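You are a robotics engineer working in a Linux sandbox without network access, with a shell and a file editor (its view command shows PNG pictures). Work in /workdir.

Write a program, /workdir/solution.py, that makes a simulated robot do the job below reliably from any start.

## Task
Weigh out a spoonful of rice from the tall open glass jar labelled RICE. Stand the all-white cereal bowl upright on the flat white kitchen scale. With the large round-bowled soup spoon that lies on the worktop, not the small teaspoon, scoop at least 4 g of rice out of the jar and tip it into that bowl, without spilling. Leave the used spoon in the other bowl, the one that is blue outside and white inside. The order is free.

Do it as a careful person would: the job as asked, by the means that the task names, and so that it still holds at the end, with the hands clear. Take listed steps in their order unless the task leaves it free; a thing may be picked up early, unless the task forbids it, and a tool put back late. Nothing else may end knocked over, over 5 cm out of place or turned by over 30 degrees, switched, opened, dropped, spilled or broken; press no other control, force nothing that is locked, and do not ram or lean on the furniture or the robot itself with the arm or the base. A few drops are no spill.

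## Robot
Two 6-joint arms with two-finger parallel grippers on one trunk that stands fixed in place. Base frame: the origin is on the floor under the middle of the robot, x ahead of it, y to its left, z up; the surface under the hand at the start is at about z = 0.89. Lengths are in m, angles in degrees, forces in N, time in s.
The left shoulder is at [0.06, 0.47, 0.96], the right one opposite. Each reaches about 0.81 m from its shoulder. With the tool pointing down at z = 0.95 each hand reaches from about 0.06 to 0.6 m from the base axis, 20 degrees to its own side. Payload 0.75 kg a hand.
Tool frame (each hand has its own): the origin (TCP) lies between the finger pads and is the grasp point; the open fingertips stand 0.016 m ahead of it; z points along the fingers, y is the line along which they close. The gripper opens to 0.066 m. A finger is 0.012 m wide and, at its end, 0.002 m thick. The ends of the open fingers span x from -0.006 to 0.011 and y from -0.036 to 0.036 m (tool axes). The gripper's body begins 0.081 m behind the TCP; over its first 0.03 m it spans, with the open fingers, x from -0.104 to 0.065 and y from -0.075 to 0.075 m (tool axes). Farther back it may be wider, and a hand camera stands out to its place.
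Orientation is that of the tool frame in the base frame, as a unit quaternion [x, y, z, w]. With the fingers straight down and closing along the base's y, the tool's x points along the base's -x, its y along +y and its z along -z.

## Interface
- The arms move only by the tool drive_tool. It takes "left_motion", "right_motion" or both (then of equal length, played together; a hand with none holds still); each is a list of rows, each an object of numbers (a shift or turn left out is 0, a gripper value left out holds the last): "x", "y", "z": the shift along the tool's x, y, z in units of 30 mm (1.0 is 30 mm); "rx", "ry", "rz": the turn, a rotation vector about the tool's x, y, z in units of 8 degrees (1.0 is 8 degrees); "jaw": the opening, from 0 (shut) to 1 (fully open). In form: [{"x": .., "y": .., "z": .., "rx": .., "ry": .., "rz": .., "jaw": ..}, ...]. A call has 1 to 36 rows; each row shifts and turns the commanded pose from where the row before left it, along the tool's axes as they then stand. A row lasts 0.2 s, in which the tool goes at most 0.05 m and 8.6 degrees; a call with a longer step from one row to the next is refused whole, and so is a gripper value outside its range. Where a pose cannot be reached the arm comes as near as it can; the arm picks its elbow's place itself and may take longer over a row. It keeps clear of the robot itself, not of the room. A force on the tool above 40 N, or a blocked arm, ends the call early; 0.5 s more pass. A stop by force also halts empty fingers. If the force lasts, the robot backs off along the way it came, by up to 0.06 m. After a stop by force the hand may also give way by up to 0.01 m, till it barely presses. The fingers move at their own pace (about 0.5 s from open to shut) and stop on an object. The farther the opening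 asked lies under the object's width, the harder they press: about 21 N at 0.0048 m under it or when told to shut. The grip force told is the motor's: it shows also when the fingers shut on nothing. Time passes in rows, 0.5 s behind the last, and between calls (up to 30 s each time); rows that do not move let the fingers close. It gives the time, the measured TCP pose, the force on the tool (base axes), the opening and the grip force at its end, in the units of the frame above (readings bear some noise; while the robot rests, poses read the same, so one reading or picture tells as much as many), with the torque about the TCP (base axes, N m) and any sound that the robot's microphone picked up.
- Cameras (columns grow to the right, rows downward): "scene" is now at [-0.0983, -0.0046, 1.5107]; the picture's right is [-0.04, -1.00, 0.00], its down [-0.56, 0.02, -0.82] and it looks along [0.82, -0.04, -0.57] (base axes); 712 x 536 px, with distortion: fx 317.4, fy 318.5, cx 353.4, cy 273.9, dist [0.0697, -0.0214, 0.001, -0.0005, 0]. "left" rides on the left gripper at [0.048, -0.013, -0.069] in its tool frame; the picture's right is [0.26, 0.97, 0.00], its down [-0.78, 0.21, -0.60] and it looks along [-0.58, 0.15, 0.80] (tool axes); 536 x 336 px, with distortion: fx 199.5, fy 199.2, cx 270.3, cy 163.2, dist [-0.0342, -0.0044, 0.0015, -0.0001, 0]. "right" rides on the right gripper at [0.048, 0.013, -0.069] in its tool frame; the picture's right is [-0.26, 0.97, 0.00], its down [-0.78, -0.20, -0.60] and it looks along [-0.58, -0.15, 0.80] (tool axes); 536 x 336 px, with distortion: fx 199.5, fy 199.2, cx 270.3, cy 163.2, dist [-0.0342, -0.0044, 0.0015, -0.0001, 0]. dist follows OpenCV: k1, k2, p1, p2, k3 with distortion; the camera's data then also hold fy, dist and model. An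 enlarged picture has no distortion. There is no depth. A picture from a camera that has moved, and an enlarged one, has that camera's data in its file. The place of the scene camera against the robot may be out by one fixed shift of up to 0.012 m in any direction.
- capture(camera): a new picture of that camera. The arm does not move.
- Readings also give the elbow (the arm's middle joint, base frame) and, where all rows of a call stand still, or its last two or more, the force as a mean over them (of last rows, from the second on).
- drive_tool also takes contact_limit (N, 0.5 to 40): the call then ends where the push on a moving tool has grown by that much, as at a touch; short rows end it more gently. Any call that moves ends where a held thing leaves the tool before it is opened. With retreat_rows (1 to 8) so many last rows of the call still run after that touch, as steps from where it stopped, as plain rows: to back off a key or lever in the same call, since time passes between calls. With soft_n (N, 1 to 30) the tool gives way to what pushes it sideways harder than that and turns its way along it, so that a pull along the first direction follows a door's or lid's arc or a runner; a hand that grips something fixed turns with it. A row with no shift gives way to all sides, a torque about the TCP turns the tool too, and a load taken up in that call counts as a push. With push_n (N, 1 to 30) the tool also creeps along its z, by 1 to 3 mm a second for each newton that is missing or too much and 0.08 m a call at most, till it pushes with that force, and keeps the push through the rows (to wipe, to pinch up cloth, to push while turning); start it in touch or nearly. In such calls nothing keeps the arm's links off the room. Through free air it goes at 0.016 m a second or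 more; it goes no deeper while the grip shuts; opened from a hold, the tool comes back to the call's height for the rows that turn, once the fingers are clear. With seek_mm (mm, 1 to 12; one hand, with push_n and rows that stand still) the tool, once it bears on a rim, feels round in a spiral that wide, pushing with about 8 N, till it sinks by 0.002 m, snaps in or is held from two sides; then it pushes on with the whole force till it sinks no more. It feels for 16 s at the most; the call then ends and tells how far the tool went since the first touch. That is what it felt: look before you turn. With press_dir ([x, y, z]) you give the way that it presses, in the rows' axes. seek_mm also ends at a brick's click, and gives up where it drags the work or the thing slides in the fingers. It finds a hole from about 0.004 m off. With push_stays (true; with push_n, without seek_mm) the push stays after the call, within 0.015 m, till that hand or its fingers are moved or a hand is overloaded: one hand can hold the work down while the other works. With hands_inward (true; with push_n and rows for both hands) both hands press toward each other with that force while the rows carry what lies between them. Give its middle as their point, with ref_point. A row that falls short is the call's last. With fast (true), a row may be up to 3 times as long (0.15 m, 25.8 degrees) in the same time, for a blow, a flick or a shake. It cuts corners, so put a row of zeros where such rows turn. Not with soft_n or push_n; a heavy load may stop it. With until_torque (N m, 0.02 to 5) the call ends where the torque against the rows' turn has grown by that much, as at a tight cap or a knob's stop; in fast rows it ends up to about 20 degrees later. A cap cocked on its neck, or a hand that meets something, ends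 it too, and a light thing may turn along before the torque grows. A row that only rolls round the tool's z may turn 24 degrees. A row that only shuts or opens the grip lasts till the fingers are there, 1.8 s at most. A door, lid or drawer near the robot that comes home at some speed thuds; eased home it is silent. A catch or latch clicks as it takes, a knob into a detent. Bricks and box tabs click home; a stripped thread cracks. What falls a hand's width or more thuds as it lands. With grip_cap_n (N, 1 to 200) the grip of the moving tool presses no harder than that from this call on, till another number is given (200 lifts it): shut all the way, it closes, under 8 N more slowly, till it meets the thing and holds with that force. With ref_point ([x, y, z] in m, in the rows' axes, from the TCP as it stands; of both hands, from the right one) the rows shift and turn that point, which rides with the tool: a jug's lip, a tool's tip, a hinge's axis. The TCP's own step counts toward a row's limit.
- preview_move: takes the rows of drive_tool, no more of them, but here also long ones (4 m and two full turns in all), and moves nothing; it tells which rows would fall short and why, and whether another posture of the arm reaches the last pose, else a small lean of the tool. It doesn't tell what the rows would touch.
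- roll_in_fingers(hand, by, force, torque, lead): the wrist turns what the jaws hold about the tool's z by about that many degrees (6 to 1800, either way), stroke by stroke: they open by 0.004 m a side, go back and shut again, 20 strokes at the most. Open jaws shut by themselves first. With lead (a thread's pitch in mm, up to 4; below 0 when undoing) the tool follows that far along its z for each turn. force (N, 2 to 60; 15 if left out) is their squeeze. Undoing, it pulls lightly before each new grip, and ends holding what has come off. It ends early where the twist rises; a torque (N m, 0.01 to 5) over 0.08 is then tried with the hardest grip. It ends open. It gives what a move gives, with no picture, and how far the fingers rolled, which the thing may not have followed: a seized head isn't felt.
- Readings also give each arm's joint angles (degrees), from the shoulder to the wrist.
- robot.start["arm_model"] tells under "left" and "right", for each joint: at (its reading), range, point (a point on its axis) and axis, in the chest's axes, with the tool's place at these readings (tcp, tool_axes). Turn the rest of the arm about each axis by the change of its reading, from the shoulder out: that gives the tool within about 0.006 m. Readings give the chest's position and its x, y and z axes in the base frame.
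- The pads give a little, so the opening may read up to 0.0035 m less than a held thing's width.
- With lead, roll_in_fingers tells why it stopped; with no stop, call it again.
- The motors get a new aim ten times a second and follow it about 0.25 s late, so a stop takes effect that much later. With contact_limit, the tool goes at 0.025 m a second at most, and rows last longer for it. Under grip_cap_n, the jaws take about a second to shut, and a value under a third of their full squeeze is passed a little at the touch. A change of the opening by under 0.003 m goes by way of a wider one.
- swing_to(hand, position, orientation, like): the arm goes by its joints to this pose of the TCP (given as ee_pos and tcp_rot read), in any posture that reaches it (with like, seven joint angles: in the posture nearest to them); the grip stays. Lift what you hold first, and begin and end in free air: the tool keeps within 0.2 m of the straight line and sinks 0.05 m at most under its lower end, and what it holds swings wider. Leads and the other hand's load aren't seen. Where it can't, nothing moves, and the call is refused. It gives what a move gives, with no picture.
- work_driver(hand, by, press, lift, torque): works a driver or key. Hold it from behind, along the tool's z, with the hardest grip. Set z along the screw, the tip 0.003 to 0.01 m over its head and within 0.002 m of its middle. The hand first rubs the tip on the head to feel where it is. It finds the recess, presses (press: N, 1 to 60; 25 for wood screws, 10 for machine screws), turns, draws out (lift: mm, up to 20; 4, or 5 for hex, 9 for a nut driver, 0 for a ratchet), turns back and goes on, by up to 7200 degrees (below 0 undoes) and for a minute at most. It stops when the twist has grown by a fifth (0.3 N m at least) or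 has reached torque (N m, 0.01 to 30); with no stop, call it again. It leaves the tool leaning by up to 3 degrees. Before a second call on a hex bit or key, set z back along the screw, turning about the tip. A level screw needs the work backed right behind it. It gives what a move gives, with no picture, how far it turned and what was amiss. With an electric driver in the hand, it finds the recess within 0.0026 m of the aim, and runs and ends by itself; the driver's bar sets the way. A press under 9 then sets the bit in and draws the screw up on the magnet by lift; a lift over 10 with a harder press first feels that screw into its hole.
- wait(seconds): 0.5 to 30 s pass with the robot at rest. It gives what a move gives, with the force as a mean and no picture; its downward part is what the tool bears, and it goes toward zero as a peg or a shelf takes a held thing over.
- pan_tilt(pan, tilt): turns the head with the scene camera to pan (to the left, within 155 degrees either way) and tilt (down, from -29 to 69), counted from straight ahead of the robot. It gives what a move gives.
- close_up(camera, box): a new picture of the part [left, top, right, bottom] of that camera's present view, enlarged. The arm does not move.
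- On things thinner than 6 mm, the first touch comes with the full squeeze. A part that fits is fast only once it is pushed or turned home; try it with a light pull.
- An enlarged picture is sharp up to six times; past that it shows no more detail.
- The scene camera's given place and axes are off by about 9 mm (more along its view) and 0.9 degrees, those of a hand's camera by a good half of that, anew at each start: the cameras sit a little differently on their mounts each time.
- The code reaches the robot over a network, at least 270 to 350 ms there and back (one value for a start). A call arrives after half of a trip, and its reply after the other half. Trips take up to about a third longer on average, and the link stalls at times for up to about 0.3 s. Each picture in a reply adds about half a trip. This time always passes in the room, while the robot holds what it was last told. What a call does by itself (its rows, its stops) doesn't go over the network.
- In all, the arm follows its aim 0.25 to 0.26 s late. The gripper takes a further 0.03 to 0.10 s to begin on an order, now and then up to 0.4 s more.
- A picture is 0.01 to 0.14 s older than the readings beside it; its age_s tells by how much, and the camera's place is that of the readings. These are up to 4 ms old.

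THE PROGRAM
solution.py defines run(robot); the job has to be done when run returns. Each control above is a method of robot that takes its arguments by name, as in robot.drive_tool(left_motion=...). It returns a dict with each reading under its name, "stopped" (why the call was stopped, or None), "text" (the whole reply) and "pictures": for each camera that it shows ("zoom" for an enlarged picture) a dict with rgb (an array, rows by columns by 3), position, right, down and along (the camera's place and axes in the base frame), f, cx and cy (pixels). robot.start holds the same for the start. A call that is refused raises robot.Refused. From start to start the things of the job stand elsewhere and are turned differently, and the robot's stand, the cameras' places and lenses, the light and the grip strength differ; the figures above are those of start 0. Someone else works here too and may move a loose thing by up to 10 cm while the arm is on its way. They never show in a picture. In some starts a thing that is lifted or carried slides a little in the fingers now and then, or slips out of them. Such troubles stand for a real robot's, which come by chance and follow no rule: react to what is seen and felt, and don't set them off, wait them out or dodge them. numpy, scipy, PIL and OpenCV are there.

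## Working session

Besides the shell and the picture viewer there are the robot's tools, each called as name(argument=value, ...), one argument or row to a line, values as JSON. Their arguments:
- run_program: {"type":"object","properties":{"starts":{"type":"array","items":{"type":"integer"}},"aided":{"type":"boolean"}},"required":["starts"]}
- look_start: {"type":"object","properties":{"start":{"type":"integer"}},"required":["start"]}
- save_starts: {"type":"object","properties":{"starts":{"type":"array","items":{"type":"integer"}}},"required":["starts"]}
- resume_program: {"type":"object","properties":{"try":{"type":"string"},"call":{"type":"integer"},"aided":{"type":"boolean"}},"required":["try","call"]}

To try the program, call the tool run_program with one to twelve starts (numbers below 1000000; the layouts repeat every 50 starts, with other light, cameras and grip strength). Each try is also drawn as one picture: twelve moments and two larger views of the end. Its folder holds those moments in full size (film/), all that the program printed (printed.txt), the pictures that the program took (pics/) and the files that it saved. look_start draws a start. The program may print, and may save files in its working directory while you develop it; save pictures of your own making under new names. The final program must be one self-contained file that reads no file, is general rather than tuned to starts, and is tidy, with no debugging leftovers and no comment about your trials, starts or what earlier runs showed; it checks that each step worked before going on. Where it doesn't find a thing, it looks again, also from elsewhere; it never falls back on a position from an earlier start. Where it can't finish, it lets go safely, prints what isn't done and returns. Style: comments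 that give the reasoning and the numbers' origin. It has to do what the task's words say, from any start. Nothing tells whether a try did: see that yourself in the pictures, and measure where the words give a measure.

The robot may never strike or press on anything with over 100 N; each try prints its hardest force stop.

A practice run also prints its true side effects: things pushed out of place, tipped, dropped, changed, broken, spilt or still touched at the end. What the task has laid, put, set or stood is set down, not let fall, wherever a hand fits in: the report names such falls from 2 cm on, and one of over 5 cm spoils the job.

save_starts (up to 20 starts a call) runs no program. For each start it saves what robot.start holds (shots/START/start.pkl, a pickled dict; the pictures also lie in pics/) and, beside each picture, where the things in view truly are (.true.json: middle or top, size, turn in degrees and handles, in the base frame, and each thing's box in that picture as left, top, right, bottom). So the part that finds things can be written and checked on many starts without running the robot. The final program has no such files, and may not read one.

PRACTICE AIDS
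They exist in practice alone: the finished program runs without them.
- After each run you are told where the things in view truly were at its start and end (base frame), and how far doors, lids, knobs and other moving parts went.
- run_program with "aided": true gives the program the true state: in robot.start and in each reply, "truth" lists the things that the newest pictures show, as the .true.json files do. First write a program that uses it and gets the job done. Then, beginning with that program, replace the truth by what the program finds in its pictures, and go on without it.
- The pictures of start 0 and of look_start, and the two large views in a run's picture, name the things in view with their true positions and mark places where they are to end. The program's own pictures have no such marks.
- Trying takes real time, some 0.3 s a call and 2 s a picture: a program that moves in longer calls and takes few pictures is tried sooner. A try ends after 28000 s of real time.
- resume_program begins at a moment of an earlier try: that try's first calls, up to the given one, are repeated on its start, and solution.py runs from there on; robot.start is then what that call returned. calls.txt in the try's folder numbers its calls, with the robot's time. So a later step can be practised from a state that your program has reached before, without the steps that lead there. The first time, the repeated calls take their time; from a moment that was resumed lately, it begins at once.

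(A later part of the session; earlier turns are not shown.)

```bash
cd /workdir/dev; cat src/e_eyes.py
```

```text
# ------------------------------------------------------------ finding things

# turn, roll: how far it may be turned or lie on its side, either way; least: the
# support that a true find has; test: what tells it from other things of its shape.
Kind = namedtuple("Kind", "shape height turn roll least test")
KINDS = {
    "white bowl": Kind(bowl_shape, BOWL_HEIGHT, 0, 0, 0.40, lambda view, T: blueness(view, T) < 0.15),
    "blue bowl": Kind(bowl_shape, BOWL_HEIGHT, 0, 0, 0.40, lambda view, T: blueness(view, T) > 0.15),
    "jar": Kind(jar_shape, RING_HEIGHT, 0, 0, 0.40, lambda view, T: graininess(view, T) > 0.1),
    "scale": Kind(scale_shape, SCALE_HEIGHT, 45, 0, 0.40, lambda view, T: True),
    "spoon": Kind(spoon_shape, DISH[2], 180, 18, 0.55, lambda view, T: darkness(view, T) < 0.72),
}
RIMS = {"jar": ring_shape, "white bowl": bowl_shape, "blue bowl": bowl_shape}
# Where things are looked for, as middle and half size: as far as both hands reach, or the left one.
WORKTOP, LEFT_WORKTOP = ((0.48, 0.0), (0.30, 0.62)), ((0.47, 0.3), (0.25, 0.33))


def around(shape, T, margin):
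    """Points that enclose a thing's outline with a margin."""
    outline = apply(T, shape(apply(inv(T), (0, 0, 1.5)))[:, :3])
    return np.vstack([outline + margin * side for side in np.r_[np.eye(3), -np.eye(3)]])


class Eyes:
    """The cameras, and where the things were last seen."""

    def __init__(self, robot):
        self.robot = robot
        self.offset = np.zeros(3)  # from the scene camera's given place to its true one
        self.wide, self.seen = {}, {}
        self.forget_calibration()

    def forget_calibration(self):
        self.fix = {"scene": shift(self.offset), "left": np.eye(4), "right": np.eye(4)}
        self.calibrated = False

    def move_camera(self, camera, by):
        self.fix[camera] = by @ self.fix[camera]
        self.wide[camera] = View(self.wide[camera].picture, self.fix[camera])

    def correct(self, error):
        """Shift the scene camera, and with it the second eye and, along the worktop, what they have seen."""
        self.offset = self.offset + error
        self.seen.update({name: shift(error[:2], 0) @ T for name, T in self.seen.items()})
        for camera in ("scene", "right") if self.calibrated else ("scene",):
            self.move_camera(camera, shift(error))

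    def turn_head(self, pan, tilt):
        self.robot.pan_tilt(pan=pan, tilt=tilt)
        self.forget_calibration()

    def look(self, camera):
        self.wide[camera] = View(self.robot.capture(camera=camera)["pictures"][camera], self.fix[camera])
        return self.wide[camera]

    def close_up(self, camera, points):
        """An enlarged picture of the points, from a camera that hasn't moved since its last look."""
        reply = self.robot.close_up(camera=camera, box=self.wide[camera].box_round(points))
        return View(reply["pictures"]["zoom"], self.fix[camera])

    def search(self, name, camera):
        """Look for a thing all over the worktop; tell whether it was found."""
        kind, wide = KINDS[name], self.wide[camera]
        z = TABLE + kind.height
        lean = 2 if camera == "scene" else 6  # how far that camera's axes may be off
        middle, half = LEFT_WORKTOP if name == "spoon" else WORKTOP
        if name == "spoon" and camera == "scene":  # its handle is thinner than a pixel of the whole picture
            wide = self.close_up(camera, lattice(*np.c_[np.subtract(middle, half), np.add(middle, half)], (z,)))
        likely = fit([wide], kind.shape, shift(middle, z), (*half, 0, 0, 0, kind.turn),
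                     coarse=0.007, fine=0.002, tries=30000 + 600 * kind.turn)
        for _, rough in [f for f in likely if kind.test(wide, f[1])][:4]:
            view = self.close_up(camera, around(kind.shape, rough, 0.025))
            support, T = fit([view], kind.shape, rough, (0.03, 0.03, 0.03, lean + kind.roll, lean, min(kind.turn, 8)))[0]
            if support > kind.least and kind.test(view, T):
                if (name, camera) == ("scale", "scene"):  # large enough to tell the camera's true height
                    self.correct(np.array([0, 0, z - T[2, 3]]))
                    T[2, 3] = z
                # Its height is known better than its distance.
                ray = place(T) - view.eye
                self.seen[name] = shift(view.eye + ray * (z - view.eye[2]) / ray[2]) @ rot("z", bearing(T[:2, 0]))
                return True
        return False

    def posts(self, but=()):
        """The things as upright cylinders to keep clear of."""
        posts = []
        for name, T in self.seen.items():
            if name in but or name == "spoon":
                continue
            if name == "scale":
                posts += [(*apply(T, (x, 0, 0))[:2], 0.1, T[2, 3]) for x in (-0.06, 0.025)]
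            else:
                posts.append((*T[:2, 3], JAR_RADIUS, JAR_TOP) if name == "jar" else (*T[:2, 3], BOWL_RADIUS, T[2, 3]))
        return np.reshape(posts, (-1, 4))

    def clutter(self):
        """Posts for whatever else darkens the worktop near the spoon, taken to be as tall as a mug."""
        view, spoon = self.wide["scene"], self.seen["spoon"]
        steps = np.arange(-0.4, 0.4, 0.015)
        cells = lattice(steps, steps, (TABLE,)) + place(spoon) * (1, 1, 0)
        cells = cells[cells[:, 0] > self.front_edge() + 0.04]  # the floor is dark too
        grey = view.sample(cv2.blur(view.rgb, (5, 5)), cells).mean(1)
        cells = cells[(0 < grey) & (grey < 0.5 * np.median(grey[norm(cells - place(spoon), axis=1) < 0.2]))]
        known = np.r_[self.posts(), [(*apply(spoon, (x, 0, 0))[:2], 0.02, TABLE) for x in np.linspace(0, -0.15, 6)]]
        for share in np.linspace(0, 0.3, 12):  # leave out what the known things hide
            cells = cells[distance_to(cells + share * (view.eye - cells), known) > 0.02]
        return np.c_[cells[:, :2], np.tile((0.01, TABLE + 0.1), (len(cells), 1))]

    def front_edge(self):
        """The worktop reaches at least as far forward as the scale that stands on it."""
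        return apply(self.seen["scale"], (SCALE_FRONT, 0, 0))[0]

    def calibrate(self):
        """Make the scene camera and the right hand's camera agree, by the three rims that both see.

        The rims are level and of known size and height, which leaves only a common
        shift and turn along the worktop open; the cameras' given poses settle that.
        """
        self.forget_calibration()
        cameras, names, sightings = ("scene", "right"), list(RIMS), []
        for c, camera in enumerate(cameras):
            eye, lean = self.look(camera).eye, (2, 7)[c]
            for n, name in enumerate(names):
                doubt = 0.03 + np.radians(lean) * norm(place(self.seen[name]) - eye)
                view = self.close_up(camera, around(RIMS[name], self.seen[name], doubt))
                spread = (doubt, doubt, doubt, lean, lean, 0)
                support, T = fit([view], RIMS[name], self.seen[name], spread, tries=60000)[0]
                if support > 0.35:
                    sightings.append((c, n, T))
        if len(sightings) < 2 * len(names):
            raise Setback("the two cameras don't both see the jar and the bowls")
        eyes = [self.wide[camera].eye for camera in cameras]

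        def unpack(x):
            fixes = [shift(eye + p[:3]) @ rot(p[3:]) @ shift(-eye) for eye, p in zip(eyes, x[:12].reshape(2, 6))]
            return fixes, [shift(d, 0) @ self.seen[name] for name, d in zip(names, x[12:].reshape(-1, 2))]

        def misfits(x):
            fixes, rims = unpack(x)
            out = [x[:12] / np.repeat([0.009, 0.9, 0.012, 4], 3)]  # how far each camera's pose tends to be off
            for c, n, T in sightings:
                miss, ray = apply(fixes[c], place(T)) - place(rims[n]), unit(place(T) - eyes[c])
                # A rim's direction is seen to 0.5 mm, its distance to 10 mm, its tilt to 1 degree.
                out += [(miss - 0.95 * ray * (miss @ ray)) / 0.0005, (fixes[c] @ T)[:2, 2] / np.radians(1)]
            return np.hstack(out)

        result = least_squares(misfits, np.zeros(12 + 2 * len(names)))
        if np.abs(result.fun).max() > 5:
            raise Setback("the two cameras disagree")
        fixes, rims = unpack(result.x)
        self.seen.update(zip(names, rims))
        for camera, fix in zip(cameras, fixes):
            self.move_camera(camera, fix)
        self.calibrated = True

    def spoon_at(self, name, shape, guesses, doubt):
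        """The held spoon's pose over a rim, within doubt (m) of a guess, or None; the rim must still be in place."""
        rim = self.seen[name]
        points = np.vstack([around(RIMS[name], rim, 0.015)] + [around(shape, guess, doubt) for guess in guesses])
        views = [self.close_up(camera, points) for camera in ("scene", "right")]
        support, T = fit(views, RIMS[name], rim, (0.015, 0.015, 0, 0, 0, 0), tries=1000)[0]
        if support < 0.4:
            raise Setback(f"the {name} is no longer where it was")
        self.seen[name] = T
        spread = doubt * np.array([1, 1, 1, 900, 400, 400])  # a spoon rolls more easily than it turns
        support = -1
        for guess in guesses:  # the first is the likeliest: another has to fit clearly better
            found = fit(views, shape, guess, spread, tries=40000)[0]
            if found[0] > support + 0.1:
                support, T = found
        if (name, shape) == ("jar", held_spoon_shape):  # the dive leaves only millimetres: each camera must show it well
            support = min(view.shows(shape, T) for view in views)
        return T if support > 0.4 else None

    def roll_between_fingers(self, guess):
        """How far the spoon between the left hand's open fingers is rolled against a guess.

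        The dish is seen edge-on against the things behind it, so the handle has to lead to it first.
        """
        rough = fit([self.look("left")], spoon_shape, guess, (0.015, 0.02, 0.025, 25, 8, 10), tries=30000)[0][1]
        guess = shift(place(rough) - place(guess)) @ guess
        view = self.close_up("left", around(held_spoon_shape, guess, 0.01))
        support, T = fit([view], held_spoon_shape, guess, (0.015, 0.008, 0.008, 25, 10, 10), coarse=0.002, fine=0.0005)[0]
        return roll_of(inv(guess) @ T) if support > 0.35 else 0.0

    def sees_spoon_near(self, guess):
        view = self.close_up("scene", around(spoon_shape, guess, 0.04))
        return fit([view], spoon_shape, guess, (0.025, 0.025, 0.02, 25, 10, 30), tries=60000)[0][0] > 0.4

    def read_scale(self, camera):
        """The grams on the display, or None."""
        self.look(camera)
        view = self.close_up(camera, around(display_shape, self.seen["scale"], 0.02))
        support, T = fit([view], display_shape, self.seen["scale"], (0.03, 0.03, 0.02, 0, 0, 4))[0]
        return grams_on(view, T) if support > 0.6 else None
```

```bash
cd /workdir/dev; cat src/b_things.py src/c_vision.py; cat rv.py; cat spy.py
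```

```text
# -------------------------------------------------------------- the things
# Sizes are measured on the things. A shape is a function of the eye's place in
# the thing's frame; it gives the edges seen from there as rows of a point and
# a direction.

TABLE = 0.89

# Bowls: the origin is the middle of the rim.
BOWL_HEIGHT, BOWL_RADIUS = 0.061, 0.0641
BOWL_WALL = ((0.0650, 0), (0.0634, -0.010), (0.0590, -0.022), (0.0508, -0.036), (0.040, -0.047), (0.030, -0.054))

# Jar: its glass mouth is nearly invisible, so the origin is the middle of the
# wire ring round its neck. The rice lies 0.05 m under the mouth.
RING_HEIGHT, RING_RADIUS = 0.1425, 0.0363
MOUTH_OVER_RING, MOUTH_RADIUS = 0.0155, 0.0325
JAR_RADIUS, JAR_TOP = 0.045, TABLE + RING_HEIGHT + MOUTH_OVER_RING

# Scale: the origin is the middle of the pan; the display lies toward -x.
SCALE_HEIGHT, SCALE_FRONT, DISPLAY_X = 0.018, -0.128, -0.104

# Spoon: the origin is the middle of its dish at rim level, x points to the tip.
# The handle is given as x, z and half its width.
DISH = np.array([0.024, 0.0225, 0.0135])
HANDLE = np.array([(-0.025, 0.0010, 0.0034), (-0.034, 0.0023, 0.0026), (-0.044, 0.0033, 0.0026),
                   (-0.058, 0.0019, 0.0027), (-0.078, -0.0023, 0.0035), (-0.098, -0.0059, 0.0044),
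                   (-0.115, -0.0101, 0.0054), (-0.132, -0.0121, 0.0059), (-0.147, -0.0111, 0.0048)])
SPOON_POINTS = np.r_[lattice((-0.015, 0.02), (-0.018, 0.018), (-0.008,)), lattice((-0.05, -0.1, -0.15), (0,), (-0.01,))]


def ring(radius, z=0.0):
    a = np.linspace(0, 2 * np.pi, 48, endpoint=False)
    return np.c_[radius * np.cos(a), radius * np.sin(a), np.full(48, z)]


def line(points, step, closed=False):
    """Evenly spaced edge points along a line."""
    if closed:
        points = np.r_[points, points[:1]]
    s = np.r_[0, np.cumsum(norm(np.diff(points, axis=0), axis=1))]
    t = np.linspace(0, s[-1], round(s[-1] / step) + 2)
    p = np.column_stack([np.interp(t, s, column) for column in points.T])
    return np.c_[(p[1:] + p[:-1]) / 2, unit(np.diff(p, axis=0))]


def silhouette(points, eye, step):
    """The outline of a convex body."""
    ahead = unit(points.mean(0) - eye)
    right, down = np.linalg.svd(ahead[None])[2][1:]
    rays = points - eye
    flat = np.c_[rays @ right, rays @ down] / (rays @ ahead)[:, None]
    hull = cv2.convexHull(np.float32(1000 * flat), returnPoints=False)[:, 0]
    return line(points[hull], step, closed=True)


def strip(middle, eye, half_width, half_height):
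    """Both edges of a rod with an oval cross-section."""
    across = unit(np.cross(middle[:, :3] - eye, middle[:, 3:]))
    level = (across * unit(np.cross((0, 0, 1), middle[:, 3:]))).sum(1) ** 2
    half = np.sqrt(half_width ** 2 * level + half_height ** 2 * (1 - level))[:, None]
    return np.vstack([np.c_[middle[:, :3] + side * half * across, middle[:, 3:]] for side in (1, -1)])


def bowl_shape(eye):
    wall = silhouette(np.vstack([ring(r, z) for r, z in BOWL_WALL]), eye, 0.008)
    return np.r_[strip(line(ring(BOWL_RADIUS), 0.01, closed=True), eye, 0.0011, 0.0011), wall[wall[:, 2] < -0.004]]


def ring_shape(eye):
    return strip(line(ring(RING_RADIUS), 0.005, closed=True), eye, 0.0012, 0.0012)


def jar_shape(eye):
    """The ring, and the sides and foot of the rice under it."""
    rice = silhouette(np.r_[ring(0.042, -0.035), ring(0.042, 0.004 - RING_HEIGHT)], eye, 0.005)
    return np.r_[ring_shape(eye), rice[rice[:, 2] < -0.037]]


def display_shape(eye):
    """The display and the tare button beside it."""
    display = lattice((-0.012, 0.012), (-0.030, 0.030), (0,))[[0, 1, 3, 2]] + (DISPLAY_X, 0, 0)
    button = ring(0.009, 0.002) + (DISPLAY_X, -0.055, 0)
    return np.r_[line(display, 0.004, closed=True), line(button, 0.003, closed=True)]


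def scale_shape(eye):
    corners = np.vstack([ring(0.02) + c for c in lattice((SCALE_FRONT + 0.02, 0.072), (-0.065, 0.065), (-0.001,))])
    return np.r_[display_shape(eye), silhouette(corners, eye, 0.014)]


def spoon_shape(eye):
    dish = np.vstack([ring(np.sqrt(1 - k ** 1.3), -k) for k in (0, 0.2, 0.45, 0.7, 0.9, 0.99)]) * DISH
    outer, rim = silhouette(dish, eye, 0.004), line(dish[:48], 0.004, closed=True)
    inner = rim[norm(rim[:, None, :3] - outer[:, :3], axis=2).min(1) > 0.003]
    middle = line(np.insert(HANDLE[:, :2], 1, 0, axis=1), 0.005)
    sides = strip(middle, eye, np.interp(-middle[:, 0], -HANDLE[:, 0], HANDLE[:, 2]), 0.0012)
    end = line(ring(HANDLE[-1, 2])[14:35] + np.insert(HANDLE[-1, :2], 1, 0), 0.002)
    return np.r_[outer, inner, sides, end]


def held_spoon_shape(eye):
    """The part of the spoon that lies ahead of the fingers."""
    edges = spoon_shape(eye)
    return edges[edges[:, 0] > -0.072]


def laden_spoon_shape(eye):
    """The same without the dish's far rim, which the rice hides."""
    edges = held_spoon_shape(eye)
    return edges[(edges[:, 0] < -DISH[0]) | (edges[:, :2] @ unit(eye[:2]) > -0.002) | (edges[:, 2] < -0.002)]


# ------------------------------------------------------------------ seeing

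def slopes_of(rgb):
    """A picture's squared slope, over all colours, times the cosine and sine of twice its direction."""
    cos, sin = np.zeros((2, *rgb.shape[:2]), np.float32)
    for colour in cv2.split(rgb):
        colour = cv2.GaussianBlur(np.float32(colour), (0, 0), 1.2)
        gx, gy = (cv2.Sobel(colour, -1, *order, scale=1 / 8) for order in ((1, 0), (0, 1)))
        cos += (gx * gx - gy * gy) / 3
        sin += 2 * gx * gy / 3
    return cos, sin


def crests(power, angle):
    """Where the slope is steeper than one pixel uphill and downhill."""
    v, u = np.indices(power.shape, np.float32, sparse=True)
    return np.all([power >= cv2.remap(power, u + side * np.cos(angle), v + side * np.sin(angle), cv2.INTER_LINEAR)
                   for side in (1, -1)], axis=0)


def edges_of(rgb):
    """Thin edges, each as the cosine and sine of twice its direction.

    Faint and strong edges count alike once they stand out of the grain, so
    the light doesn't matter. When they are blurred, edges that run all ways,
    as in the rice, cancel out.
    """
    cos, sin = slopes_of(rgb)
    power = np.hypot(cos, sin)
    crest = crests(power, np.arctan2(sin, cos) / 2)
    grain = 4 * np.sqrt(np.percentile(power, 30)) + 0.004 * cv2.GaussianBlur(rgb.mean(2, np.float32), (0, 0), 1.2) + 0.01
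    weight = np.float32(crest / (power + grain ** 2))
    return cv2.merge([-cos * weight, -sin * weight])


class View:
    """One picture, free of distortion, with the camera's pose."""

    def __init__(self, picture, fix):
        self.picture = picture
        self.pose = shift(picture["position"])
        axes = np.c_[picture["right"], picture["down"], picture["along"]]
        self.pose[:3, :3] = Rotation.from_matrix(axes).as_matrix()
        self.pose = fix @ self.pose
        self.eye = place(self.pose)
        self.rgb = np.ascontiguousarray(picture["rgb"], np.uint8)
        self.f, self.centre = picture["f"], np.array([picture["cx"], picture["cy"]])
        self.lens = np.array([[self.f, 0, self.centre[0]], [0, picture.get("fy", self.f), self.centre[1]], [0, 0, 1]])
        self.dist = np.array(picture.get("dist", np.zeros(5)), float)
        if self.dist.any():
            # Doubled in size too, so that both edges of a thin handle show.
            self.f, self.centre = 2 * self.f, 2 * self.centre
            plain = np.array([[self.f, 0, self.centre[0]], [0, self.f, self.centre[1]], [0, 0, 1]])
            size = (2 * self.rgb.shape[1], 2 * self.rgb.shape[0])
            maps = cv2.initUndistortRectifyMap(self.lens, self.dist, None, plain, size, cv2.CV_32FC1)
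            self.rgb = cv2.remap(self.rgb, *maps, cv2.INTER_CUBIC, borderMode=cv2.BORDER_REPLICATE)
        self.edges = edges_of(self.rgb)

    def pixels(self, points):
        p = apply(inv(self.pose), points)
        return self.centre + self.f * p[..., :2] / np.maximum(p[..., 2:], 1e-3)

    def sample(self, image, points):
        return cv2.remap(image, np.float32(self.pixels(points)[None]), None, cv2.INTER_LINEAR)[0].astype(float)

    def box_round(self, points):
        """The part of the camera's own picture that holds these points."""
        uv = cv2.projectPoints(apply(inv(self.pose), points), np.zeros(3), np.zeros(3), self.lens, self.dist)[0][:, 0]
        size = np.array(np.shape(self.picture["rgb"])[1::-1])
        half = size / 2 * np.clip((np.ptp(uv, axis=0) / size).max(), 1 / 6, 1)  # sharp up to six times
        middle = np.clip((uv.min(0) + uv.max(0)) / 2, half, size - half)
        return [int(v) for v in np.r_[middle - half, middle + half]]

    def trace(self, poses, edges):
        """Where a shape's edges lie at each pose, which way they run, and how far off they are."""
        local, edges = np.float32(inv(self.pose) @ poses), np.float32(edges)
        p = local[:, :3, :3] @ edges[:, :3].T + local[:, :3, 3:]
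        d = local[:, :3, :3] @ edges[:, 3:].T
        depth = np.maximum(p[:, 2], 1e-3)
        x, y = p[:, 0] / depth, p[:, 1] / depth
        dx, dy = d[:, 0] - x * d[:, 2], d[:, 1] - y * d[:, 2]
        length = np.sqrt(dx * dx + dy * dy + 1e-12)
        return x, y, dx / length, dy / length, depth

    def support(self, poses, edges, blur):
        """For each pose, the share of the shape's edges that the picture shows within blur (m)."""
        x, y, dx, dy, depth = self.trace(poses, edges)
        pixels = blur * self.f / max(np.median(depth[:, 0]), 0.1)
        field = blurred_edges(self, 1.2 * 2 ** (max(0, round(2 * np.log2(pixels / 1.2))) / 2))  # in half octaves
        e = cv2.remap(field, np.float32(self.f * x + self.centre[0]), np.float32(self.f * y + self.centre[1]),
                      cv2.INTER_LINEAR)
        return np.minimum((dx * dx - dy * dy) * e[..., 0] + 2 * dx * dy * e[..., 1], 1).mean(1)

    def shows(self, shape, T):
        return self.support(T[None], shape(apply(inv(T), self.eye)), 0.001)[0]


@lru_cache(maxsize=4)  # they are large, and a fit goes back only to the last few
def blurred_edges(view, sigma):
    """A view's edges blurred by so many pixels; a clean edge keeps the height 1."""
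    return cv2.GaussianBlur(view.edges, (0, 0), sigma) * np.float32(np.sqrt(2 * np.pi) * sigma)


def fit(views, shape, guess, spread, coarse=0.004, fine=0.001, tries=15000):
    """The poses at which a shape fits the views, as (support, pose), the best first.

    spread bounds the search round the guess: three shifts and three turns in the
    guess's axes. Random poses are tried on blurred edges; the best of them then
    climb, each by itself, while the blur shrinks from coarse to fine.
    """
    spread = np.array(spread, float)

    def poses_of(steps):
        poses = np.tile(guess, (len(steps), 1, 1))
        poses[:, :3, 3] += steps[:, :3] @ guess[:3, :3].T
        poses[:, :3, :3] = guess[:3, :3] @ Rotation.from_rotvec(steps[:, 3:], degrees=True).as_matrix()
        return poses

    def edges_at(step):
        return [shape(apply(inv(poses_of(step[None])[0]), view.eye)) for view in views]

    def rate(steps, edges, blur):
        parts = map(poses_of, np.array_split(steps, 1 + len(steps) // 4000))
        support = np.hstack([np.mean([v.support(p, e, blur) for v, e in zip(views, edges)], axis=0) for p in parts])
        return support - (np.abs(steps) > spread).any(1)

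    def climb(steps, edges, blurs, brood):
        # Moves are drawn so that each of them shifts the outline by about the blur.
        tiny = np.repeat([1e-4, 0.05], 3)
        nudged, slopes = poses_of(steps[0] + np.r_[np.zeros((1, 6)), np.diag(tiny)]), []
        for view, e in zip(views, edges):
            x, y, dx, dy, depth = view.trace(nudged, e)
            slopes.append(((x[1:] - x[0]) * dy[0] - (y[1:] - y[0]) * dx[0]) * depth[0] * (spread / tiny)[:, None])
        slopes = np.hstack(slopes)
        for blur in blurs:
            root = np.linalg.cholesky(inv(slopes @ slopes.T / slopes.shape[1] / blur ** 2 + 9 * np.eye(6)))
            size = RNG.choice([0.15, 0.3, 0.6], (len(steps), brood, 1))
            size[:, 0] = 0
            tried = steps[:, None] + size * (RNG.standard_normal((len(steps), brood, 6)) @ root.T) * spread
            support = rate(tried.reshape(-1, 6), edges, blur).reshape(len(steps), brood)
            steps = tried[np.arange(len(steps)), support.argmax(1)]
        return steps, support.max(1)

    def best_distinct(steps, support, count):
        steps = steps[np.argsort(-support)[:40 * count]]
        marks = np.c_[steps[:, :3], 0.05 * np.radians(steps[:, 3:])]
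        chosen, left = [], np.arange(len(steps))
        while len(left) and len(chosen) < count:
            chosen.append(left[0])
            left = left[norm(marks[left] - marks[left[0]], axis=1) > 2 * coarse]
        return steps[chosen]

    edges = edges_at(np.zeros(6))
    steps = RNG.uniform(-1, 1, (tries, 6)) * spread
    steps = best_distinct(steps, rate(steps, edges, coarse), 80)
    middle = max(fine, coarse / 2.5)
    found = []
    for step in best_distinct(*climb(steps, edges, np.geomspace(coarse, middle, 10), 24), 8):
        for blurs in (np.geomspace(middle, fine, 6), [fine] * 4):
            (step,), (support,) = climb(step[None], edges_at(step), blurs, 100)
        found.append((float(support), poses_of(step[None])[0]))
    return sorted(found, key=lambda f: -f[0])


def blueness(view, bowl):
    """How much bluer a bowl's near outer wall is than its far inner wall (log of a ratio).

    The bluest part of the wall counts, as the jar may hide the rest. The blue bowl
    gives 0.25 to 0.65, the white one 0.05 at most.
    """
    facing = bowl @ rot("z", bearing(apply(inv(bowl), view.eye)))
    near = np.roll(ring(0.0625, -0.012), 8, axis=0)[:17]
    outside, inside = (view.sample(view.rgb, apply(facing, near * side)) + 3 for side in ((1, 1, 1), (-0.95, 0.95, 1)))
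    return np.percentile(np.log(outside[:, 2] / outside[:, 0]), 85) - np.median(np.log(inside[:, 2] / inside[:, 0]))


def graininess(view, jar):
    """The share of edge pixels in the jar's lower half: rice is full of them, bare glass isn't."""
    across = np.linspace(-0.02, 0.02, 9)
    inside = apply(jar, lattice(across, across, np.linspace(-0.11, -0.06, 9)))
    return view.sample(norm(view.edges, axis=2), inside).mean()


def darkness(view, spoon):
    """How much light a spoon gives back against what lies round it; steel on the white worktop gives half."""
    along = np.linspace(-0.06, -0.14, 9)
    on = np.r_[ring(0.016, -0.003)[::3], lattice(along, (0,), (-0.005,))]
    off = np.r_[ring(0.034, -0.01)[::3], lattice(along, (-0.018, 0.018), (-0.01,))]
    on, off = (np.median(view.sample(view.rgb, apply(spoon, points))) for points in (on, off))
    return (on + 1) / (off + 1)


# The display's digits from 0 to 9, each stretched to 9 by 12 cells.
FONT = """
@@FONT@@
"""
GLYPHS = [cv2.resize(np.float32([[".+#".find(c) for c in row] for row in FONT.split()[digit::10]]), (27, 36))
          for digit in range(10)]


def grams_on(view, scale):
    """The number on the display, or None."""
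    cells = lattice(DISPLAY_X + np.linspace(0.011, -0.011, 88), np.linspace(0.028, -0.028, 224), (0,))
    grey = view.sample(view.rgb, apply(scale, cells)).mean(1).reshape(88, 224)
    ink = grey < 0.62 * cv2.blur(cv2.dilate(grey, np.ones((21, 21))), (21, 21))
    columns = np.flatnonzero(ink.sum(0) > 2)
    if len(columns) < 30:
        return None
    number = ink[:, columns[0]:columns[np.diff(columns).argmax()] + 1]  # the widest gap is that before the unit
    number = number[number.sum(1) > 2]
    count = round(number.shape[1] / (0.78 * len(number) + 1))  # digits nearly touch, but all are equally wide
    if not 0 < count < 5:
        return None
    number = np.pad(cv2.resize(np.float32(number), (27 * count, 36), interpolation=cv2.INTER_AREA), ((2, 2), (5, 5)))
    likeness = np.array([[cv2.matchTemplate(number[:, 27 * k:27 * k + 37], glyph, cv2.TM_CCOEFF_NORMED).max()
                          for glyph in GLYPHS] for k in range(count)])
    return int("".join(map(str, likeness.argmax(1)))) if likeness.max(1).min() > 0.75 else None


import sys,glob,pickle
from fv import *
L=[]
for d in sorted(glob.glob('/workdir/runs/04[1-9]*')+glob.glob('/workdir/runs/05*')):
    for f in sorted(glob.glob(d+'/fits/*.pkl')):
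        F=pickle.load(open(f,'rb'))
        if 'roll_between_fingers' in F['who'] and F['shape']=='held_spoon_shape' and F['true'] is not None: L.append((d[14:],int(f[-7:-4]),abs(roll_of(F['true'])),roll_of(inv(F['guess'])@F['res'][0][1])))
if __name__=='__main__':
    print(sorted((round(a),round(b)) for _,_,a,b in L))
    ims=[]
    for r,n in [('046_start400',54),('046_start400',77),('046_start409',27),('047_start421',50),('047_start422',46),('047_start429',37)]:
        F=loadfit(r,n); ims.append(draw(F['views'][0],F['shape'],[F['res'][0][1]],480,text='%s %.0f/%.0f'%(r,roll_of(inv(F['guess'])@F['res'][0][1]),abs(roll_of(F['true'])))))
    show(ims,3)
"""dev wrapper: logs calls, fits and errors against the truth"""
import sys,os,pickle,time,traceback
import numpy as np, cv2
import core
from core import *
from tp import spoon_angles
np.set_printoptions(precision=1,suppress=True,linewidth=220)
LOG=[None]
def print(*a,**k):
    if LOG[0] is None: LOG[0]=open('log.txt','w')
    LOG[0].write(' '.join(map(str,a))+'\n'); LOG[0].flush()
def both(*a):
    import builtins; builtins.print(*a); print('>>',*a)
def true_poses(truth):
    out={'bowl':[],'jar':[],'scale':[],'spoon':[]}
    for t in truth:
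        n=t['name']
        if n=='cereal bowl': out['bowl'].append(shift(t['centre'])@shift(0,0,.030))
        if n=='rice jar': out['jar'].append(shift(t['centre'])@shift(0,0,.0635))
        if n=='kitchen scale pan': out['scale'].append(shift(t['top'])@rot('z',t['yaw']+90))
        if n=='soup spoon':
            p,r=spoon_angles(t)
            out['spoon']+=[shift(t['centre'])@rot('z',t['yaw'])@rot('y',p)@rot('x',s*r)@shift(.064,0,.0045) for s in (1,-1)]
    return out
GROUP=dict(bowl_shape='bowl',ring_shape='jar',jar_shape='jar',scale_shape='scale',display_shape='scale',spoon_shape='spoon',held_spoon_shape='spoon',laden_spoon_shape='spoon')
class Spy:
    def __init__(s,robot):
        s.r=robot; s.start=robot.start; s.Refused=robot.Refused; s.log=[]; s.truth=robot.start.get('truth',[]); s.n=0; s.t=0; s.last=robot.start
    def __getattr__(s,name):
        def f(**kw):
            s.n+=1
            try: r=getattr(s.r,name)(**kw)
            except s.Refused as e:
                print(f'  [{s.n}] {name} REFUSED {e}'); raise
            if 'truth' in r: s.truth=r['truth']
            s.t=r.get('t',s.t)
            for cam,p in (r.get('pictures') or {}).items(): p['cam']=kw.get('camera'); p['call']=s.n; p['truth']=r.get('truth')
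            if 'left_ee_pos' in r: s.last=r
            who=[f.name for f in traceback.extract_stack() if f.filename.endswith('core.py')]
            s.log.append(dict(n=s.n,name=name,kw=kw,who=who,r={k:v for k,v in r.items() if k!='pictures'}))
            if name in('drive_tool','swing_to'):
                h=kw.get('hand') or ('left' if 'left_motion' in kw else 'right')
                print(f"  [{s.n}] t={s.t:.0f} {'/'.join(who[2:])} {h} {np.array(r[h+'_ee_pos'])*1000} q{np.round(np.delete(r[h+'_joint angles'],2))} F{np.array(r[h+'_ft_force'])} gap {r[h+'_finger_gap']*1000:.1f}",r['stopped'] or '', [l for l in r['text'].split('\n') if 'sound' in l.lower() or 'heard' in l.lower()] or '')
            return r
        return f
def install(spy):
    os.makedirs('fits',exist_ok=True); real=core.fit; count=[0]
    def fit(views,shape,guess,spread,**kw):
        t=time.process_time(); res=real(views,shape,guess,spread,**kw); count[0]+=1
        who=[f.name for f in traceback.extract_stack() if f.filename.endswith('core.py')]
        name=shape.__name__; T=res[0][1]
        truth=sum([v.picture.get('truth') or [] for v in views],[])
        c=true_poses(truth).get(GROUP.get(name),[])
        G=min(c,key=lambda G:norm(place(G)-place(T))+1e-4*norm(turn_of(inv(G)@T))) if c else None
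        err='' if G is None else f'err {(place(T)-place(G))*1000} rot {turn_of(inv(G)@T) if GROUP[name] in("spoon","scale") else np.degrees(T[:2,2])}'
        print(f"F{count[0]} {'/'.join(who[2:])} {name} {[v.picture.get('cam') for v in views]} sup {' '.join('%.2f'%r[0] for r in res[:4])} at {place(T)*1000} moved {(place(T)-place(guess))*1000} {err} {time.process_time()-t:.1f}s",flush=True)
        pics=[]
        for v in views:
            p=dict(v.picture); f=f"fits/p{p['call']:03d}.png"
            if not os.path.exists(f): cv2.imwrite(f,np.ascontiguousarray(p['rgb'][:,:,::-1]))
            p['rgb']=f; p['pose']=v.pose; pics.append(p)
        pickle.dump(dict(pics=pics,shape=name,guess=guess,spread=spread,kw=kw,res=res,true=G,who=who),open(f'fits/{count[0]:03d}.pkl','wb'))
        return res
    core.fit=fit
    gr=core.grams_on
    def grams_on(*a):
        g=gr(*a); both('grams',g); return g
    core.grams_on=grams_on
    chk=core.Arm.check
    def check(arm,reply):
        spy.log[-1]['aim']=arm.aim.copy(); spy.log[-1]['side']=arm.side; return chk(arm,reply)
    core.Arm.check=check
def run(robot,body=None):
    spy=Spy(robot); install(spy); core.print=both
    try: (body or core.run)(spy)
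    finally: pickle.dump(spy.log,open('log.pkl','wb'))
_cl=core.Eyes.clutter
def clutter(s):
    c=_cl(s); d=norm(c[:,:2]-s.seen['spoon'][:2,3],axis=1); print('CL front',round(s.front_edge(),3),np.round(c[np.argsort(d)[:6],:2]*1000).astype(int).tolist(),'minx',c[:,0].min(initial=9).round(3)); return c
core.Eyes.clutter=clutter
```

```bash
cd /workdir/dev; cat src/d_arm.py; cat src/a_geom.py; cat fv.py sk.py; ls /workdir /workdir/dev
```

```text
# -------------------------------------------------------------------- arms
# Link lengths and joint ranges are those of the robot's arm model. The joints
# are, from the shoulder out: yaw, lift, elbow, wrist roll, wrist pitch, twist.

UPPER_ARM, FOREARM, WRIST_TO_TCP, ELBOW_OFFSET = 0.3059, 0.300, 0.200, 11.31
LOWEST = np.array([-175, -104, 2, -175, -105, -175])
HIGHEST = np.array([175, 70, 178, 175, 126, 175])
# By friction each joint trails its aim by so much: half its play between a move and the reverse one.
FRICTION = np.array([0.25, 0.65, 0.43, 0.42, 0.28, 0.15])
ANY_GAP = 0.001  # fingers that shut on nothing read less
DOWN = np.diag([-1.0, 1, -1, 1])
# Points on the hand in the tool's axes: fingertips, fingers, rail, camera and bracket, wrist.
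HAND_POINTS = np.r_[lattice((0,), (-0.025, 0.025), (0.016,)), lattice((-0.015, 0.015), (-0.04, 0.04), (-0.04,)),
                    lattice((-0.035, 0.035), np.linspace(-0.075, 0.075, 5), (-0.081, -0.12)),
                    lattice((-0.11, -0.07, 0.06), (-0.025, 0.025), (-0.078, -0.12)),
                    lattice((-0.035, 0.035), (-0.035, 0.035), (-0.16, -0.22))]


class Arm:
    """One arm. pose is the tool as it is read, aim the tool as it is commanded."""

    def __init__(self, robot, side):
        self.robot, self.side = robot, side
        self.outward = 1 if side == "left" else -1
        self.shoulder = np.array([0.06, 0.47 * self.outward, 0.96])
        self.signs = np.array([-self.outward, 1, 1, -self.outward, 1, -self.outward])
        self.load = None  # points of what the fingers hold, in the tool's axes
        self.least_gap = ANY_GAP  # with the fingers closer than this, the load is no longer held as it should be
        self.heading = np.zeros(6)  # which way each joint last moved
        self.note(robot.start)
        self.aim = self.pose

    def note(self, reply):
        self.pose = shift(reply[self.side + "_ee_pos"])
        self.pose[:3, :3] = Rotation.from_quat(reply[self.side + "_tcp_rot"]).as_matrix()
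        self.gap, self.squeeze = reply[self.side + "_finger_gap"], reply[self.side + "_finger_force"]
        self.joints = np.delete(reply[self.side + "_joint angles"], 2) * self.signs

    def facing(self, T):
        """T turned about its own z so that its x points away from the shoulder."""
        return T @ rot("z", bearing(T[:3, :3].T @ ((place(T) - self.shoulder) * (1, 1, 0))))

    def tool_at(self, joints):
        yaw, lift, elbow, roll, pitch, twist = joints
        return (shift(self.shoulder) @ rot("z", yaw) @ rot("y", lift + ELBOW_OFFSET) @ shift(0, 0, UPPER_ARM)
                @ rot("y", elbow - ELBOW_OFFSET) @ shift(0, 0, FOREARM)
                @ rot("z", roll) @ rot("y", pitch) @ rot("z", twist) @ shift(0, 0, WRIST_TO_TCP))

    def solve(self, T, roll=None, spare=1.0):
        """The joints for a tool pose, or None.

        Of the wrist's two postures, that nearer to a given roll is taken, else the
        one pitched forward unless it needs a large roll. With spare 1, room is left
        at all limits for the sag and for corrections, and the wrist keeps off its
        straight posture, where the arm can't follow a line.
        """
        wrist = apply(T, (0, 0, -WRIST_TO_TCP)) - self.shoulder
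        span = norm(wrist)
        if not 0.13 + 0.03 * spare < span < UPPER_ARM + FOREARM - 0.001 - 0.011 * spare:
            return None
        a, b = UPPER_ARM, FOREARM
        lift = np.degrees(np.arccos(wrist[2] / span) - np.arccos((a * a + span * span - b * b) / (2 * a * span)))
        bend = np.degrees(np.arccos((span * span - a * a - b * b) / (2 * a * b)))
        M = rot("y", -lift - bend) @ rot("z", -bearing(wrist)) @ T
        joints = np.array([bearing(wrist), lift - ELBOW_OFFSET, bend + ELBOW_OFFSET, bearing(M[:2, 2]),
                           np.degrees(np.arccos(np.clip(M[2, 2], -1, 1))), bearing((-M[2, 0], M[2, 1]))])
        if abs(joints[3]) > 125 if roll is None else abs(wrap(joints[3] - roll)) > 90:
            joints[3:] = wrap(joints[3] + 180), -joints[4], wrap(joints[5] + 180)
        room = np.minimum(joints - LOWEST, HIGHEST - joints).min()
        return joints if room > 1 + 7 * spare and abs(joints[4]) >= 13 * spare else None

    def follows(self, poses, roll=None, spare=1.0):
        """Whether the arm can go through these close-set poses with no joint winding past its end."""
        last = None
        for T in poses:
            joints = self.solve(T, roll, spare)
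            if joints is None or last is not None and np.abs(joints - last).max() > 200:
                return False
            last, roll = joints, joints[3]
        return True

    def clearance(self, poses, posts, load=None):
        points = HAND_POINTS if load is None else np.r_[HAND_POINTS, load]
        return distance_to(np.vstack([apply(T, points) for T in poses]), posts).min()

    def holds(self):
        return self.squeeze > 5 and self.gap > self.least_gap

    def check(self, reply):
        self.note(reply)
        if reply["stopped"]:
            self.aim = self.pose
        if self.load is not None and not self.holds():
            self.note(self.robot.wait(seconds=1.0))  # fingers that gave way for a moment shut again
            if not self.holds():
                raise Setback(f"the {self.side} hand lost its hold")
        if reply["stopped"]:
            raise Setback(f"the {self.side} arm was stopped: {reply['stopped']}")

    def swing(self, joints):
        T = self.tool_at(joints)
        try:
            reply = self.robot.swing_to(hand=self.side, position=place(T).tolist(),
                                        orientation=Rotation.from_matrix(T[:3, :3]).as_quat().tolist(),
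                                        like=np.insert(joints * self.signs, 2, 0).tolist())
        except self.robot.Refused as refusal:
            if np.abs(joints - self.joints).max() < 30:
                raise Setback(f"the {self.side} arm can't get there: {refusal}")
            self.swing((self.joints + joints) / 2)  # shorter arcs keep nearer to the straight line
            return self.swing(joints)
        self.aim, self.heading = T, np.clip((joints - self.joints) / 3, -1, 1)
        self.check(reply)

    def travel(self, goal, posts):
        """Swing to a pose, drawing back and outward at the shoulder as far as it takes to clear everything."""
        start, end = self.joints, self.solve(goal, spare=0)
        if end is None:
            raise Setback(f"a pose is out of the {self.side} arm's reach")
        posts = np.r_[posts, [(0, 0, 9, TABLE)]]
        routes = []
        dodges = [np.array([out * self.outward, -back, 0, 0, 0, 0]) for out, back in
                  ((0, 0), (0, 10), (0, 20), (0, 32), (15, 20), (20, 35))]
        for pair in sorted(product(dodges, repeat=2), key=lambda pair: np.abs(pair).sum()):
            stops = [start] + [q + dodge for q, dodge in zip((start, end), pair) if dodge.any()] + [end]
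            if min(q[1] for q in stops) < LOWEST[1] + 5:
                continue
            way = [self.tool_at(q) for a, b in zip(stops, stops[1:]) for q in np.linspace(a, b, 12)]
            # Near its ends a route can't have more room than the ends have.
            slack = np.min([self.clearance([T], posts, self.load) - min(0.05, *(
                self.clearance([E], posts, self.load) + 0.2 * norm(place(T) - place(E)) for E in (way[0], way[-1])))
                for T in way])
            routes.append((slack, stops))
            if slack > -0.003:
                break
        slack, stops = max(routes, key=lambda route: route[0])
        if slack < -0.025:
            raise Setback(f"the {self.side} arm has no free way")
        for joints in stops[1:]:
            self.swing(joints)

    def drive(self, aims, jaw=None, **options):
        """One row for each aim, or more where that step is too long for one."""
        aims = between([self.aim] + aims, 0.04, 8)[1:]
        for first in range(0, len(aims), 36):
            rows = []
            for aim in aims[first:first + 36]:
                step, self.aim = inv(self.aim) @ aim, aim
                values = np.r_[place(step) / 0.03, turn_of(step) / 8].tolist()
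                rows.append(dict(zip(("x", "y", "z", "rx", "ry", "rz"), values), **({} if jaw is None else {"jaw": jaw})))
            self.check(self.robot.drive_tool(**{self.side + "_motion": rows}, **options))

    def glide(self, goals, hold=np.eye(4), speed=0.06, turn=20, jaw=None):
        """Take the frame that rides at hold on the tool through the goals, on straight lines.

        The aim leads each joint by its friction. What else it now lies off the
        reading is the sag of the soft joints, and that is kept up too.
        """
        path = [T @ inv(hold) for T in between([self.pose @ hold] + goals, 0.2 * speed, 0.2 * turn)]
        aims, heading, last = [], self.heading, None
        for T in path:
            roll = (self.joints if last is None else last)[3]
            joints = next((q for q in (self.solve(T, r, spare=0) for r in (roll, roll + 180)) if q is not None), None)
            if joints is None:
                raise Setback(f"a move is out of the {self.side} arm's reach")
            if last is not None:
                heading = np.clip(heading + (joints - last) / 0.1, -1, 1)
            aims.append(self.tool_at(joints + FRICTION * heading))
            last = joints
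        sag, lean = place(self.aim) - place(aims[0]), rot(turn_of(self.aim @ inv(aims[0])))
        if norm(sag) > 0.045:
            raise Setback(f"the {self.side} arm doesn't follow its aim")
        self.heading = heading
        self.drive([shift(place(T) + sag) @ lean @ shift(-place(T)) @ T for T in aims[1:]], jaw)

    def reach(self, goal, hold=np.eye(4), within=0.003, **pace):
        """Glide to a goal, and make up twice at most for what friction leaves over."""
        self.glide([goal], hold, **pace)
        for _ in range(2):
            if norm(place(self.pose @ hold) - place(goal)) > within:
                self.glide([goal], hold, speed=0.04)

    def lift(self, height):
        """Go straight up from a touch; the first centimetre of the aim's way only unwinds the joints."""
        self.reach(shift(0, 0, height) @ self.pose, within=0.3 * height, speed=0.04)

    def rise(self, distance):
        """Draw back, half upward and half along the fingers."""
        way = unit((0, 0, 1) - self.pose[:3, 2])
        self.drive([shift(d * way) @ self.aim for d in np.linspace(0, distance, 9)[1:]])

    def set_jaw(self, opening):
        self.drive([self.aim] * 4, jaw=opening)

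    def press_down(self, force, most):
        """Creep down till something bears the hand with that force."""
        top = self.pose[2, 3]
        while top - self.pose[2, 3] < most:
            before = self.pose[2, 3]
            self.drive([self.aim] * 10, push_n=force, press_dir=(-self.aim[2, :3]).tolist())
            self.aim = shift(place(self.pose) - place(self.aim)) @ self.aim  # the creep has moved the aim along
            if before - self.pose[2, 3] < 0.002:
                return
        raise Setback(f"the {self.side} hand met nothing on its way down")

    def grip(self, load, least_gap=ANY_GAP):
        self.set_jaw(0.0)
        if not least_gap < self.gap < 0.016:
            raise Setback(f"the {self.side} hand missed its grip")
        self.load, self.least_gap = load, least_gap

    def release(self, opening):
        self.load = None
        self.set_jaw(opening)

    def camera_pose(self, eye, target, roll=0):
        """The tool pose that holds the hand's camera at eye, looking at target."""
        s = self.outward
        mount = shift(0.048, -0.013 * s, -0.069)
        mount[:3, :3] = Rotation.from_matrix(np.c_[(0.26 * s, 0.97, 0), (-0.78, 0.21 * s, -0.6),
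                                                   (-0.58, 0.15 * s, 0.8)]).as_matrix()
        ahead = unit(np.subtract(target, eye))
        right = unit(np.cross(ahead, (0, 0, 1)))
        camera = shift(eye)
        camera[:3, :3] = np.c_[right, np.cross(ahead, right), ahead]
        return camera @ rot("z", roll) @ inv(mount)


"""Weigh out a spoonful of rice.

The right hand stands the white bowl on the scale and then holds its camera as a
second eye beside the scene camera. The left hand takes the soup spoon, scoops,
tips the rice into the bowl till the scale shows enough, and lays the spoon in
the blue bowl.

The arms lie up to 2 cm and 6 degrees from where they are read, so every close
move is steered by pictures taken just before it: the outline of each thing is
fitted to the edges in them. Poses are 4 x 4 matrices in the base frame; lengths
are in m and angles in degrees.
"""
from collections import namedtuple
from contextlib import suppress
from functools import lru_cache
from itertools import product

import cv2
import numpy as np
from scipy.optimize import least_squares
from scipy.spatial.transform import Rotation

inv, norm = np.linalg.inv, np.linalg.norm
RNG = np.random.default_rng(0)


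class Setback(Exception):
    """A step didn't work; after a new look it can be tried again."""


# ---------------------------------------------------------------- geometry

def shift(*xyz):
    T = np.eye(4)
    T[:3, 3] = np.hstack(xyz)
    return T


def rot(axis, degrees=1.0):
    """A turn about "x", "y" or "z", or by a multiple of a rotation vector."""
    if isinstance(axis, str):
        axis = np.eye(3)["xyz".index(axis)]
    T = np.eye(4)
    T[:3, :3] = Rotation.from_rotvec(np.multiply(axis, degrees), degrees=True).as_matrix()
    return T


def place(T):
    return T[:3, 3]


def turn_of(T):
    return Rotation.from_matrix(T[:3, :3]).as_rotvec(degrees=True)


def apply(T, points):
    return np.asarray(points) @ T[:3, :3].T + T[:3, 3]


def unit(v):
    return v / norm(v, axis=-1, keepdims=True)


def bearing(v):
    return np.degrees(np.arctan2(v[1], v[0]))


def roll_of(T):
    """How far a frame's y rises above the level."""
    return np.degrees(np.arcsin(T[2, 1]))


def wrap(degrees):
    return (degrees + 180) % 360 - 180


def apart(A, B):
    """The distance between two poses, seen from above."""
    return norm(A[:2, 3] - B[:2, 3])


def blend(A, B, share):
    T = A @ rot(turn_of(inv(A) @ B), share)
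    T[:3, 3] = place(A) + share * (place(B) - place(A))
    return T


def between(poses, step, turn):
    """Close-set poses on straight lines through the given ones."""
    out = poses[:1]
    for A, B in zip(poses, poses[1:]):
        n = int(max(norm(place(B) - place(A)) / step, norm(turn_of(inv(A) @ B)) / turn)) + 1
        out += [blend(A, B, (k + 1) / n) for k in range(n)]
    return out


def lattice(xs, ys, zs):
    return np.array(list(product(xs, ys, zs)), float)


def distance_to(points, posts):
    """Each point's distance to the nearest upright cylinder (x, y, radius, top)."""
    posts = np.reshape(posts, (-1, 4))
    side = norm(points[:, None, :2] - posts[:, :2], axis=2) - posts[:, 2]
    above = points[:, None, 2] - posts[:, 3]
    outside = np.hypot(np.maximum(side, 0), np.maximum(above, 0))
    return (outside + np.minimum(np.maximum(side, above), 0)).min(1, initial=1.0)


"""python3 fv.py RUN fitnos [cols] [width]: draws logged fits"""
import sys,glob,pickle,core
from core import *
from mont import mont
def rundir(run):
    r,_,s=str(run).partition("_"); return glob.glob(f"/workdir/runs/{int(r):03d}_*{s}")[0]
def loadfit(run,n):
    d=rundir(run); F=pickle.load(open(f'{d}/fits/{n:03d}.pkl','rb')); F['views']=[]
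    for p in F['pics']:
        p=dict(p); p['rgb']=cv2.imread(d+'/'+p['rgb'])[:,:,::-1]
        v=View(p,np.eye(4)); v.pose=p['pose']; v.eye=place(v.pose); F['views'].append(v)
    F['shape']=getattr(core,F['shape']); return F
def draw(view,shape,Ts,W=480,crop=True,colours=((255,255,0),(255,0,0),(0,255,0),(0,255,255)),text=''):
    uv=[view.pixels(apply(T,shape(apply(inv(T),view.eye))[:,:3])) for T in Ts]
    h,w=view.rgb.shape[:2]; lo,size=np.zeros(2),np.array([w,w*.75])
    if crop:
        a=np.clip(uv[0],0,(w,h)); s=max(np.ptp(a[:,0]),np.ptp(a[:,1])/.75,60)*1.35; size=np.array([s,s*.75]); lo=(a.min(0)+a.max(0))/2-size/2
    k=W/size[0]; im=cv2.warpAffine(view.rgb,np.array([[k,0,-lo[0]*k],[0,k,-lo[1]*k]]),(W,int(W*.75)),flags=cv2.INTER_CUBIC)
    for pts,c in zip(uv,colours):
        for u,v in (pts-lo)*k:
            if abs(u)<1e4 and abs(v)<1e4: cv2.circle(im,(int(u*16),int(v*16)),16,c,-1,cv2.LINE_AA,4)
    cv2.putText(im,text,(4,14),0,.5,(0,255,255),1); return im
def show(ims,cols=4,name='a'): cv2.imwrite(f'/workdir/out/{name}.png',np.ascontiguousarray(mont(ims,cols)[:,:,::-1]))
if __name__=='__main__':
    ims=[]
    for n in eval(sys.argv[2]):
        F=loadfit(sys.argv[1],n)
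        for v in F['views']: ims.append(draw(v,F['shape'],[F['res'][0][1]],int(sys.argv[4]) if len(sys.argv)>4 else 400,crop=len(sys.argv)<6,text=f"F{n} {F['res'][0][0]:.2f}"))
    show(ims,int(sys.argv[3]) if len(sys.argv)>3 else 4)
import sys,glob,pickle
from core import *
rows=[]; R=[]
for d in sorted(glob.glob('/workdir/runs/'+sys.argv[1])):
    fresh=False
    for f in sorted(glob.glob(d+'/fits/*.pkl')):
        F=pickle.load(open(f,'rb'))
        if 'roll_between_fingers' in F['who'] and F['shape']=='held_spoon_shape':
            fresh=True; s,T=F['res'][0]
            if F['true'] is not None: R.append('%s:%s %.2f %.0f/%.0f'%(d[14:].replace('_start','_'),f[-7:-4],s,roll_of(inv(F['guess'])@T),abs(roll_of(F['true']))))
        if fresh and 'scoop' in F['who'] and F['shape']=='held_spoon_shape':
            fresh=False; s,T=F['res'][0]; t=turn_of(inv(F['guess'])@T)
            rows.append((round(t[1]),round(t[0]),round((T[2,3]-F['guess'][2,3])*1e3),round(s,2),d[14:].replace('_start','_')))
print(sorted(r[0] for r in rows)); print(*sorted(rows)[-9:],sep='\n')
print(len(R),[r for r in R if float(r.split()[1])<.35 or abs(abs(float(r.split()[2].split('/')[0]))-float(r.split('/')[1]))>6])
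/workdir:
dev
out
pics
runs
shots
solution.py
start0

/workdir/dev:
__pycache__
aimlog.py
bg.py
bg2.py
bl.py
bo.py
build.sh
cl.py
core.py
core_old.py
d1.py
d2.py
d3.py
d4.py
d5.py
dr.py
dv.py
e1.py
ed.py
exp.py
eye2.py
f2.py
far.py
feas.py
font.py
font.txt
fr.py
ft.py
fv.py
gr.py
ho.py
ho2.py
ho3.py
hs.py
jp.py
lay.py
lg.sh
lg2.sh
lib.py
m2.py
m3.py
m4.py
m5.py
m_a.txt
m_b.txt
m_c.txt
m_n.txt
m_p.txt
mem.py
mo.py
mock.py
mont.py
p1.py
p2.py
p3.py
p4.py
p5.py
p6.py
peek.py
pics.py
pl.py
pm.py
pm2.py
pm_a.txt
pm_b.txt
po.py
queue
rl.py
ro.py
rv.py
s1.py
s2.py
sk.py
sl.py
sp.py
spy.py
src
src_v30
src_v37
src_v41
src_v44
src_v46
st.py
t1.py
t2.py
t3.py
t4.py
t5.py
t6.py
tb.py
tp.py
vars.py
vis.py
wrapper.py
x1.py
x2.py
xp.py
```

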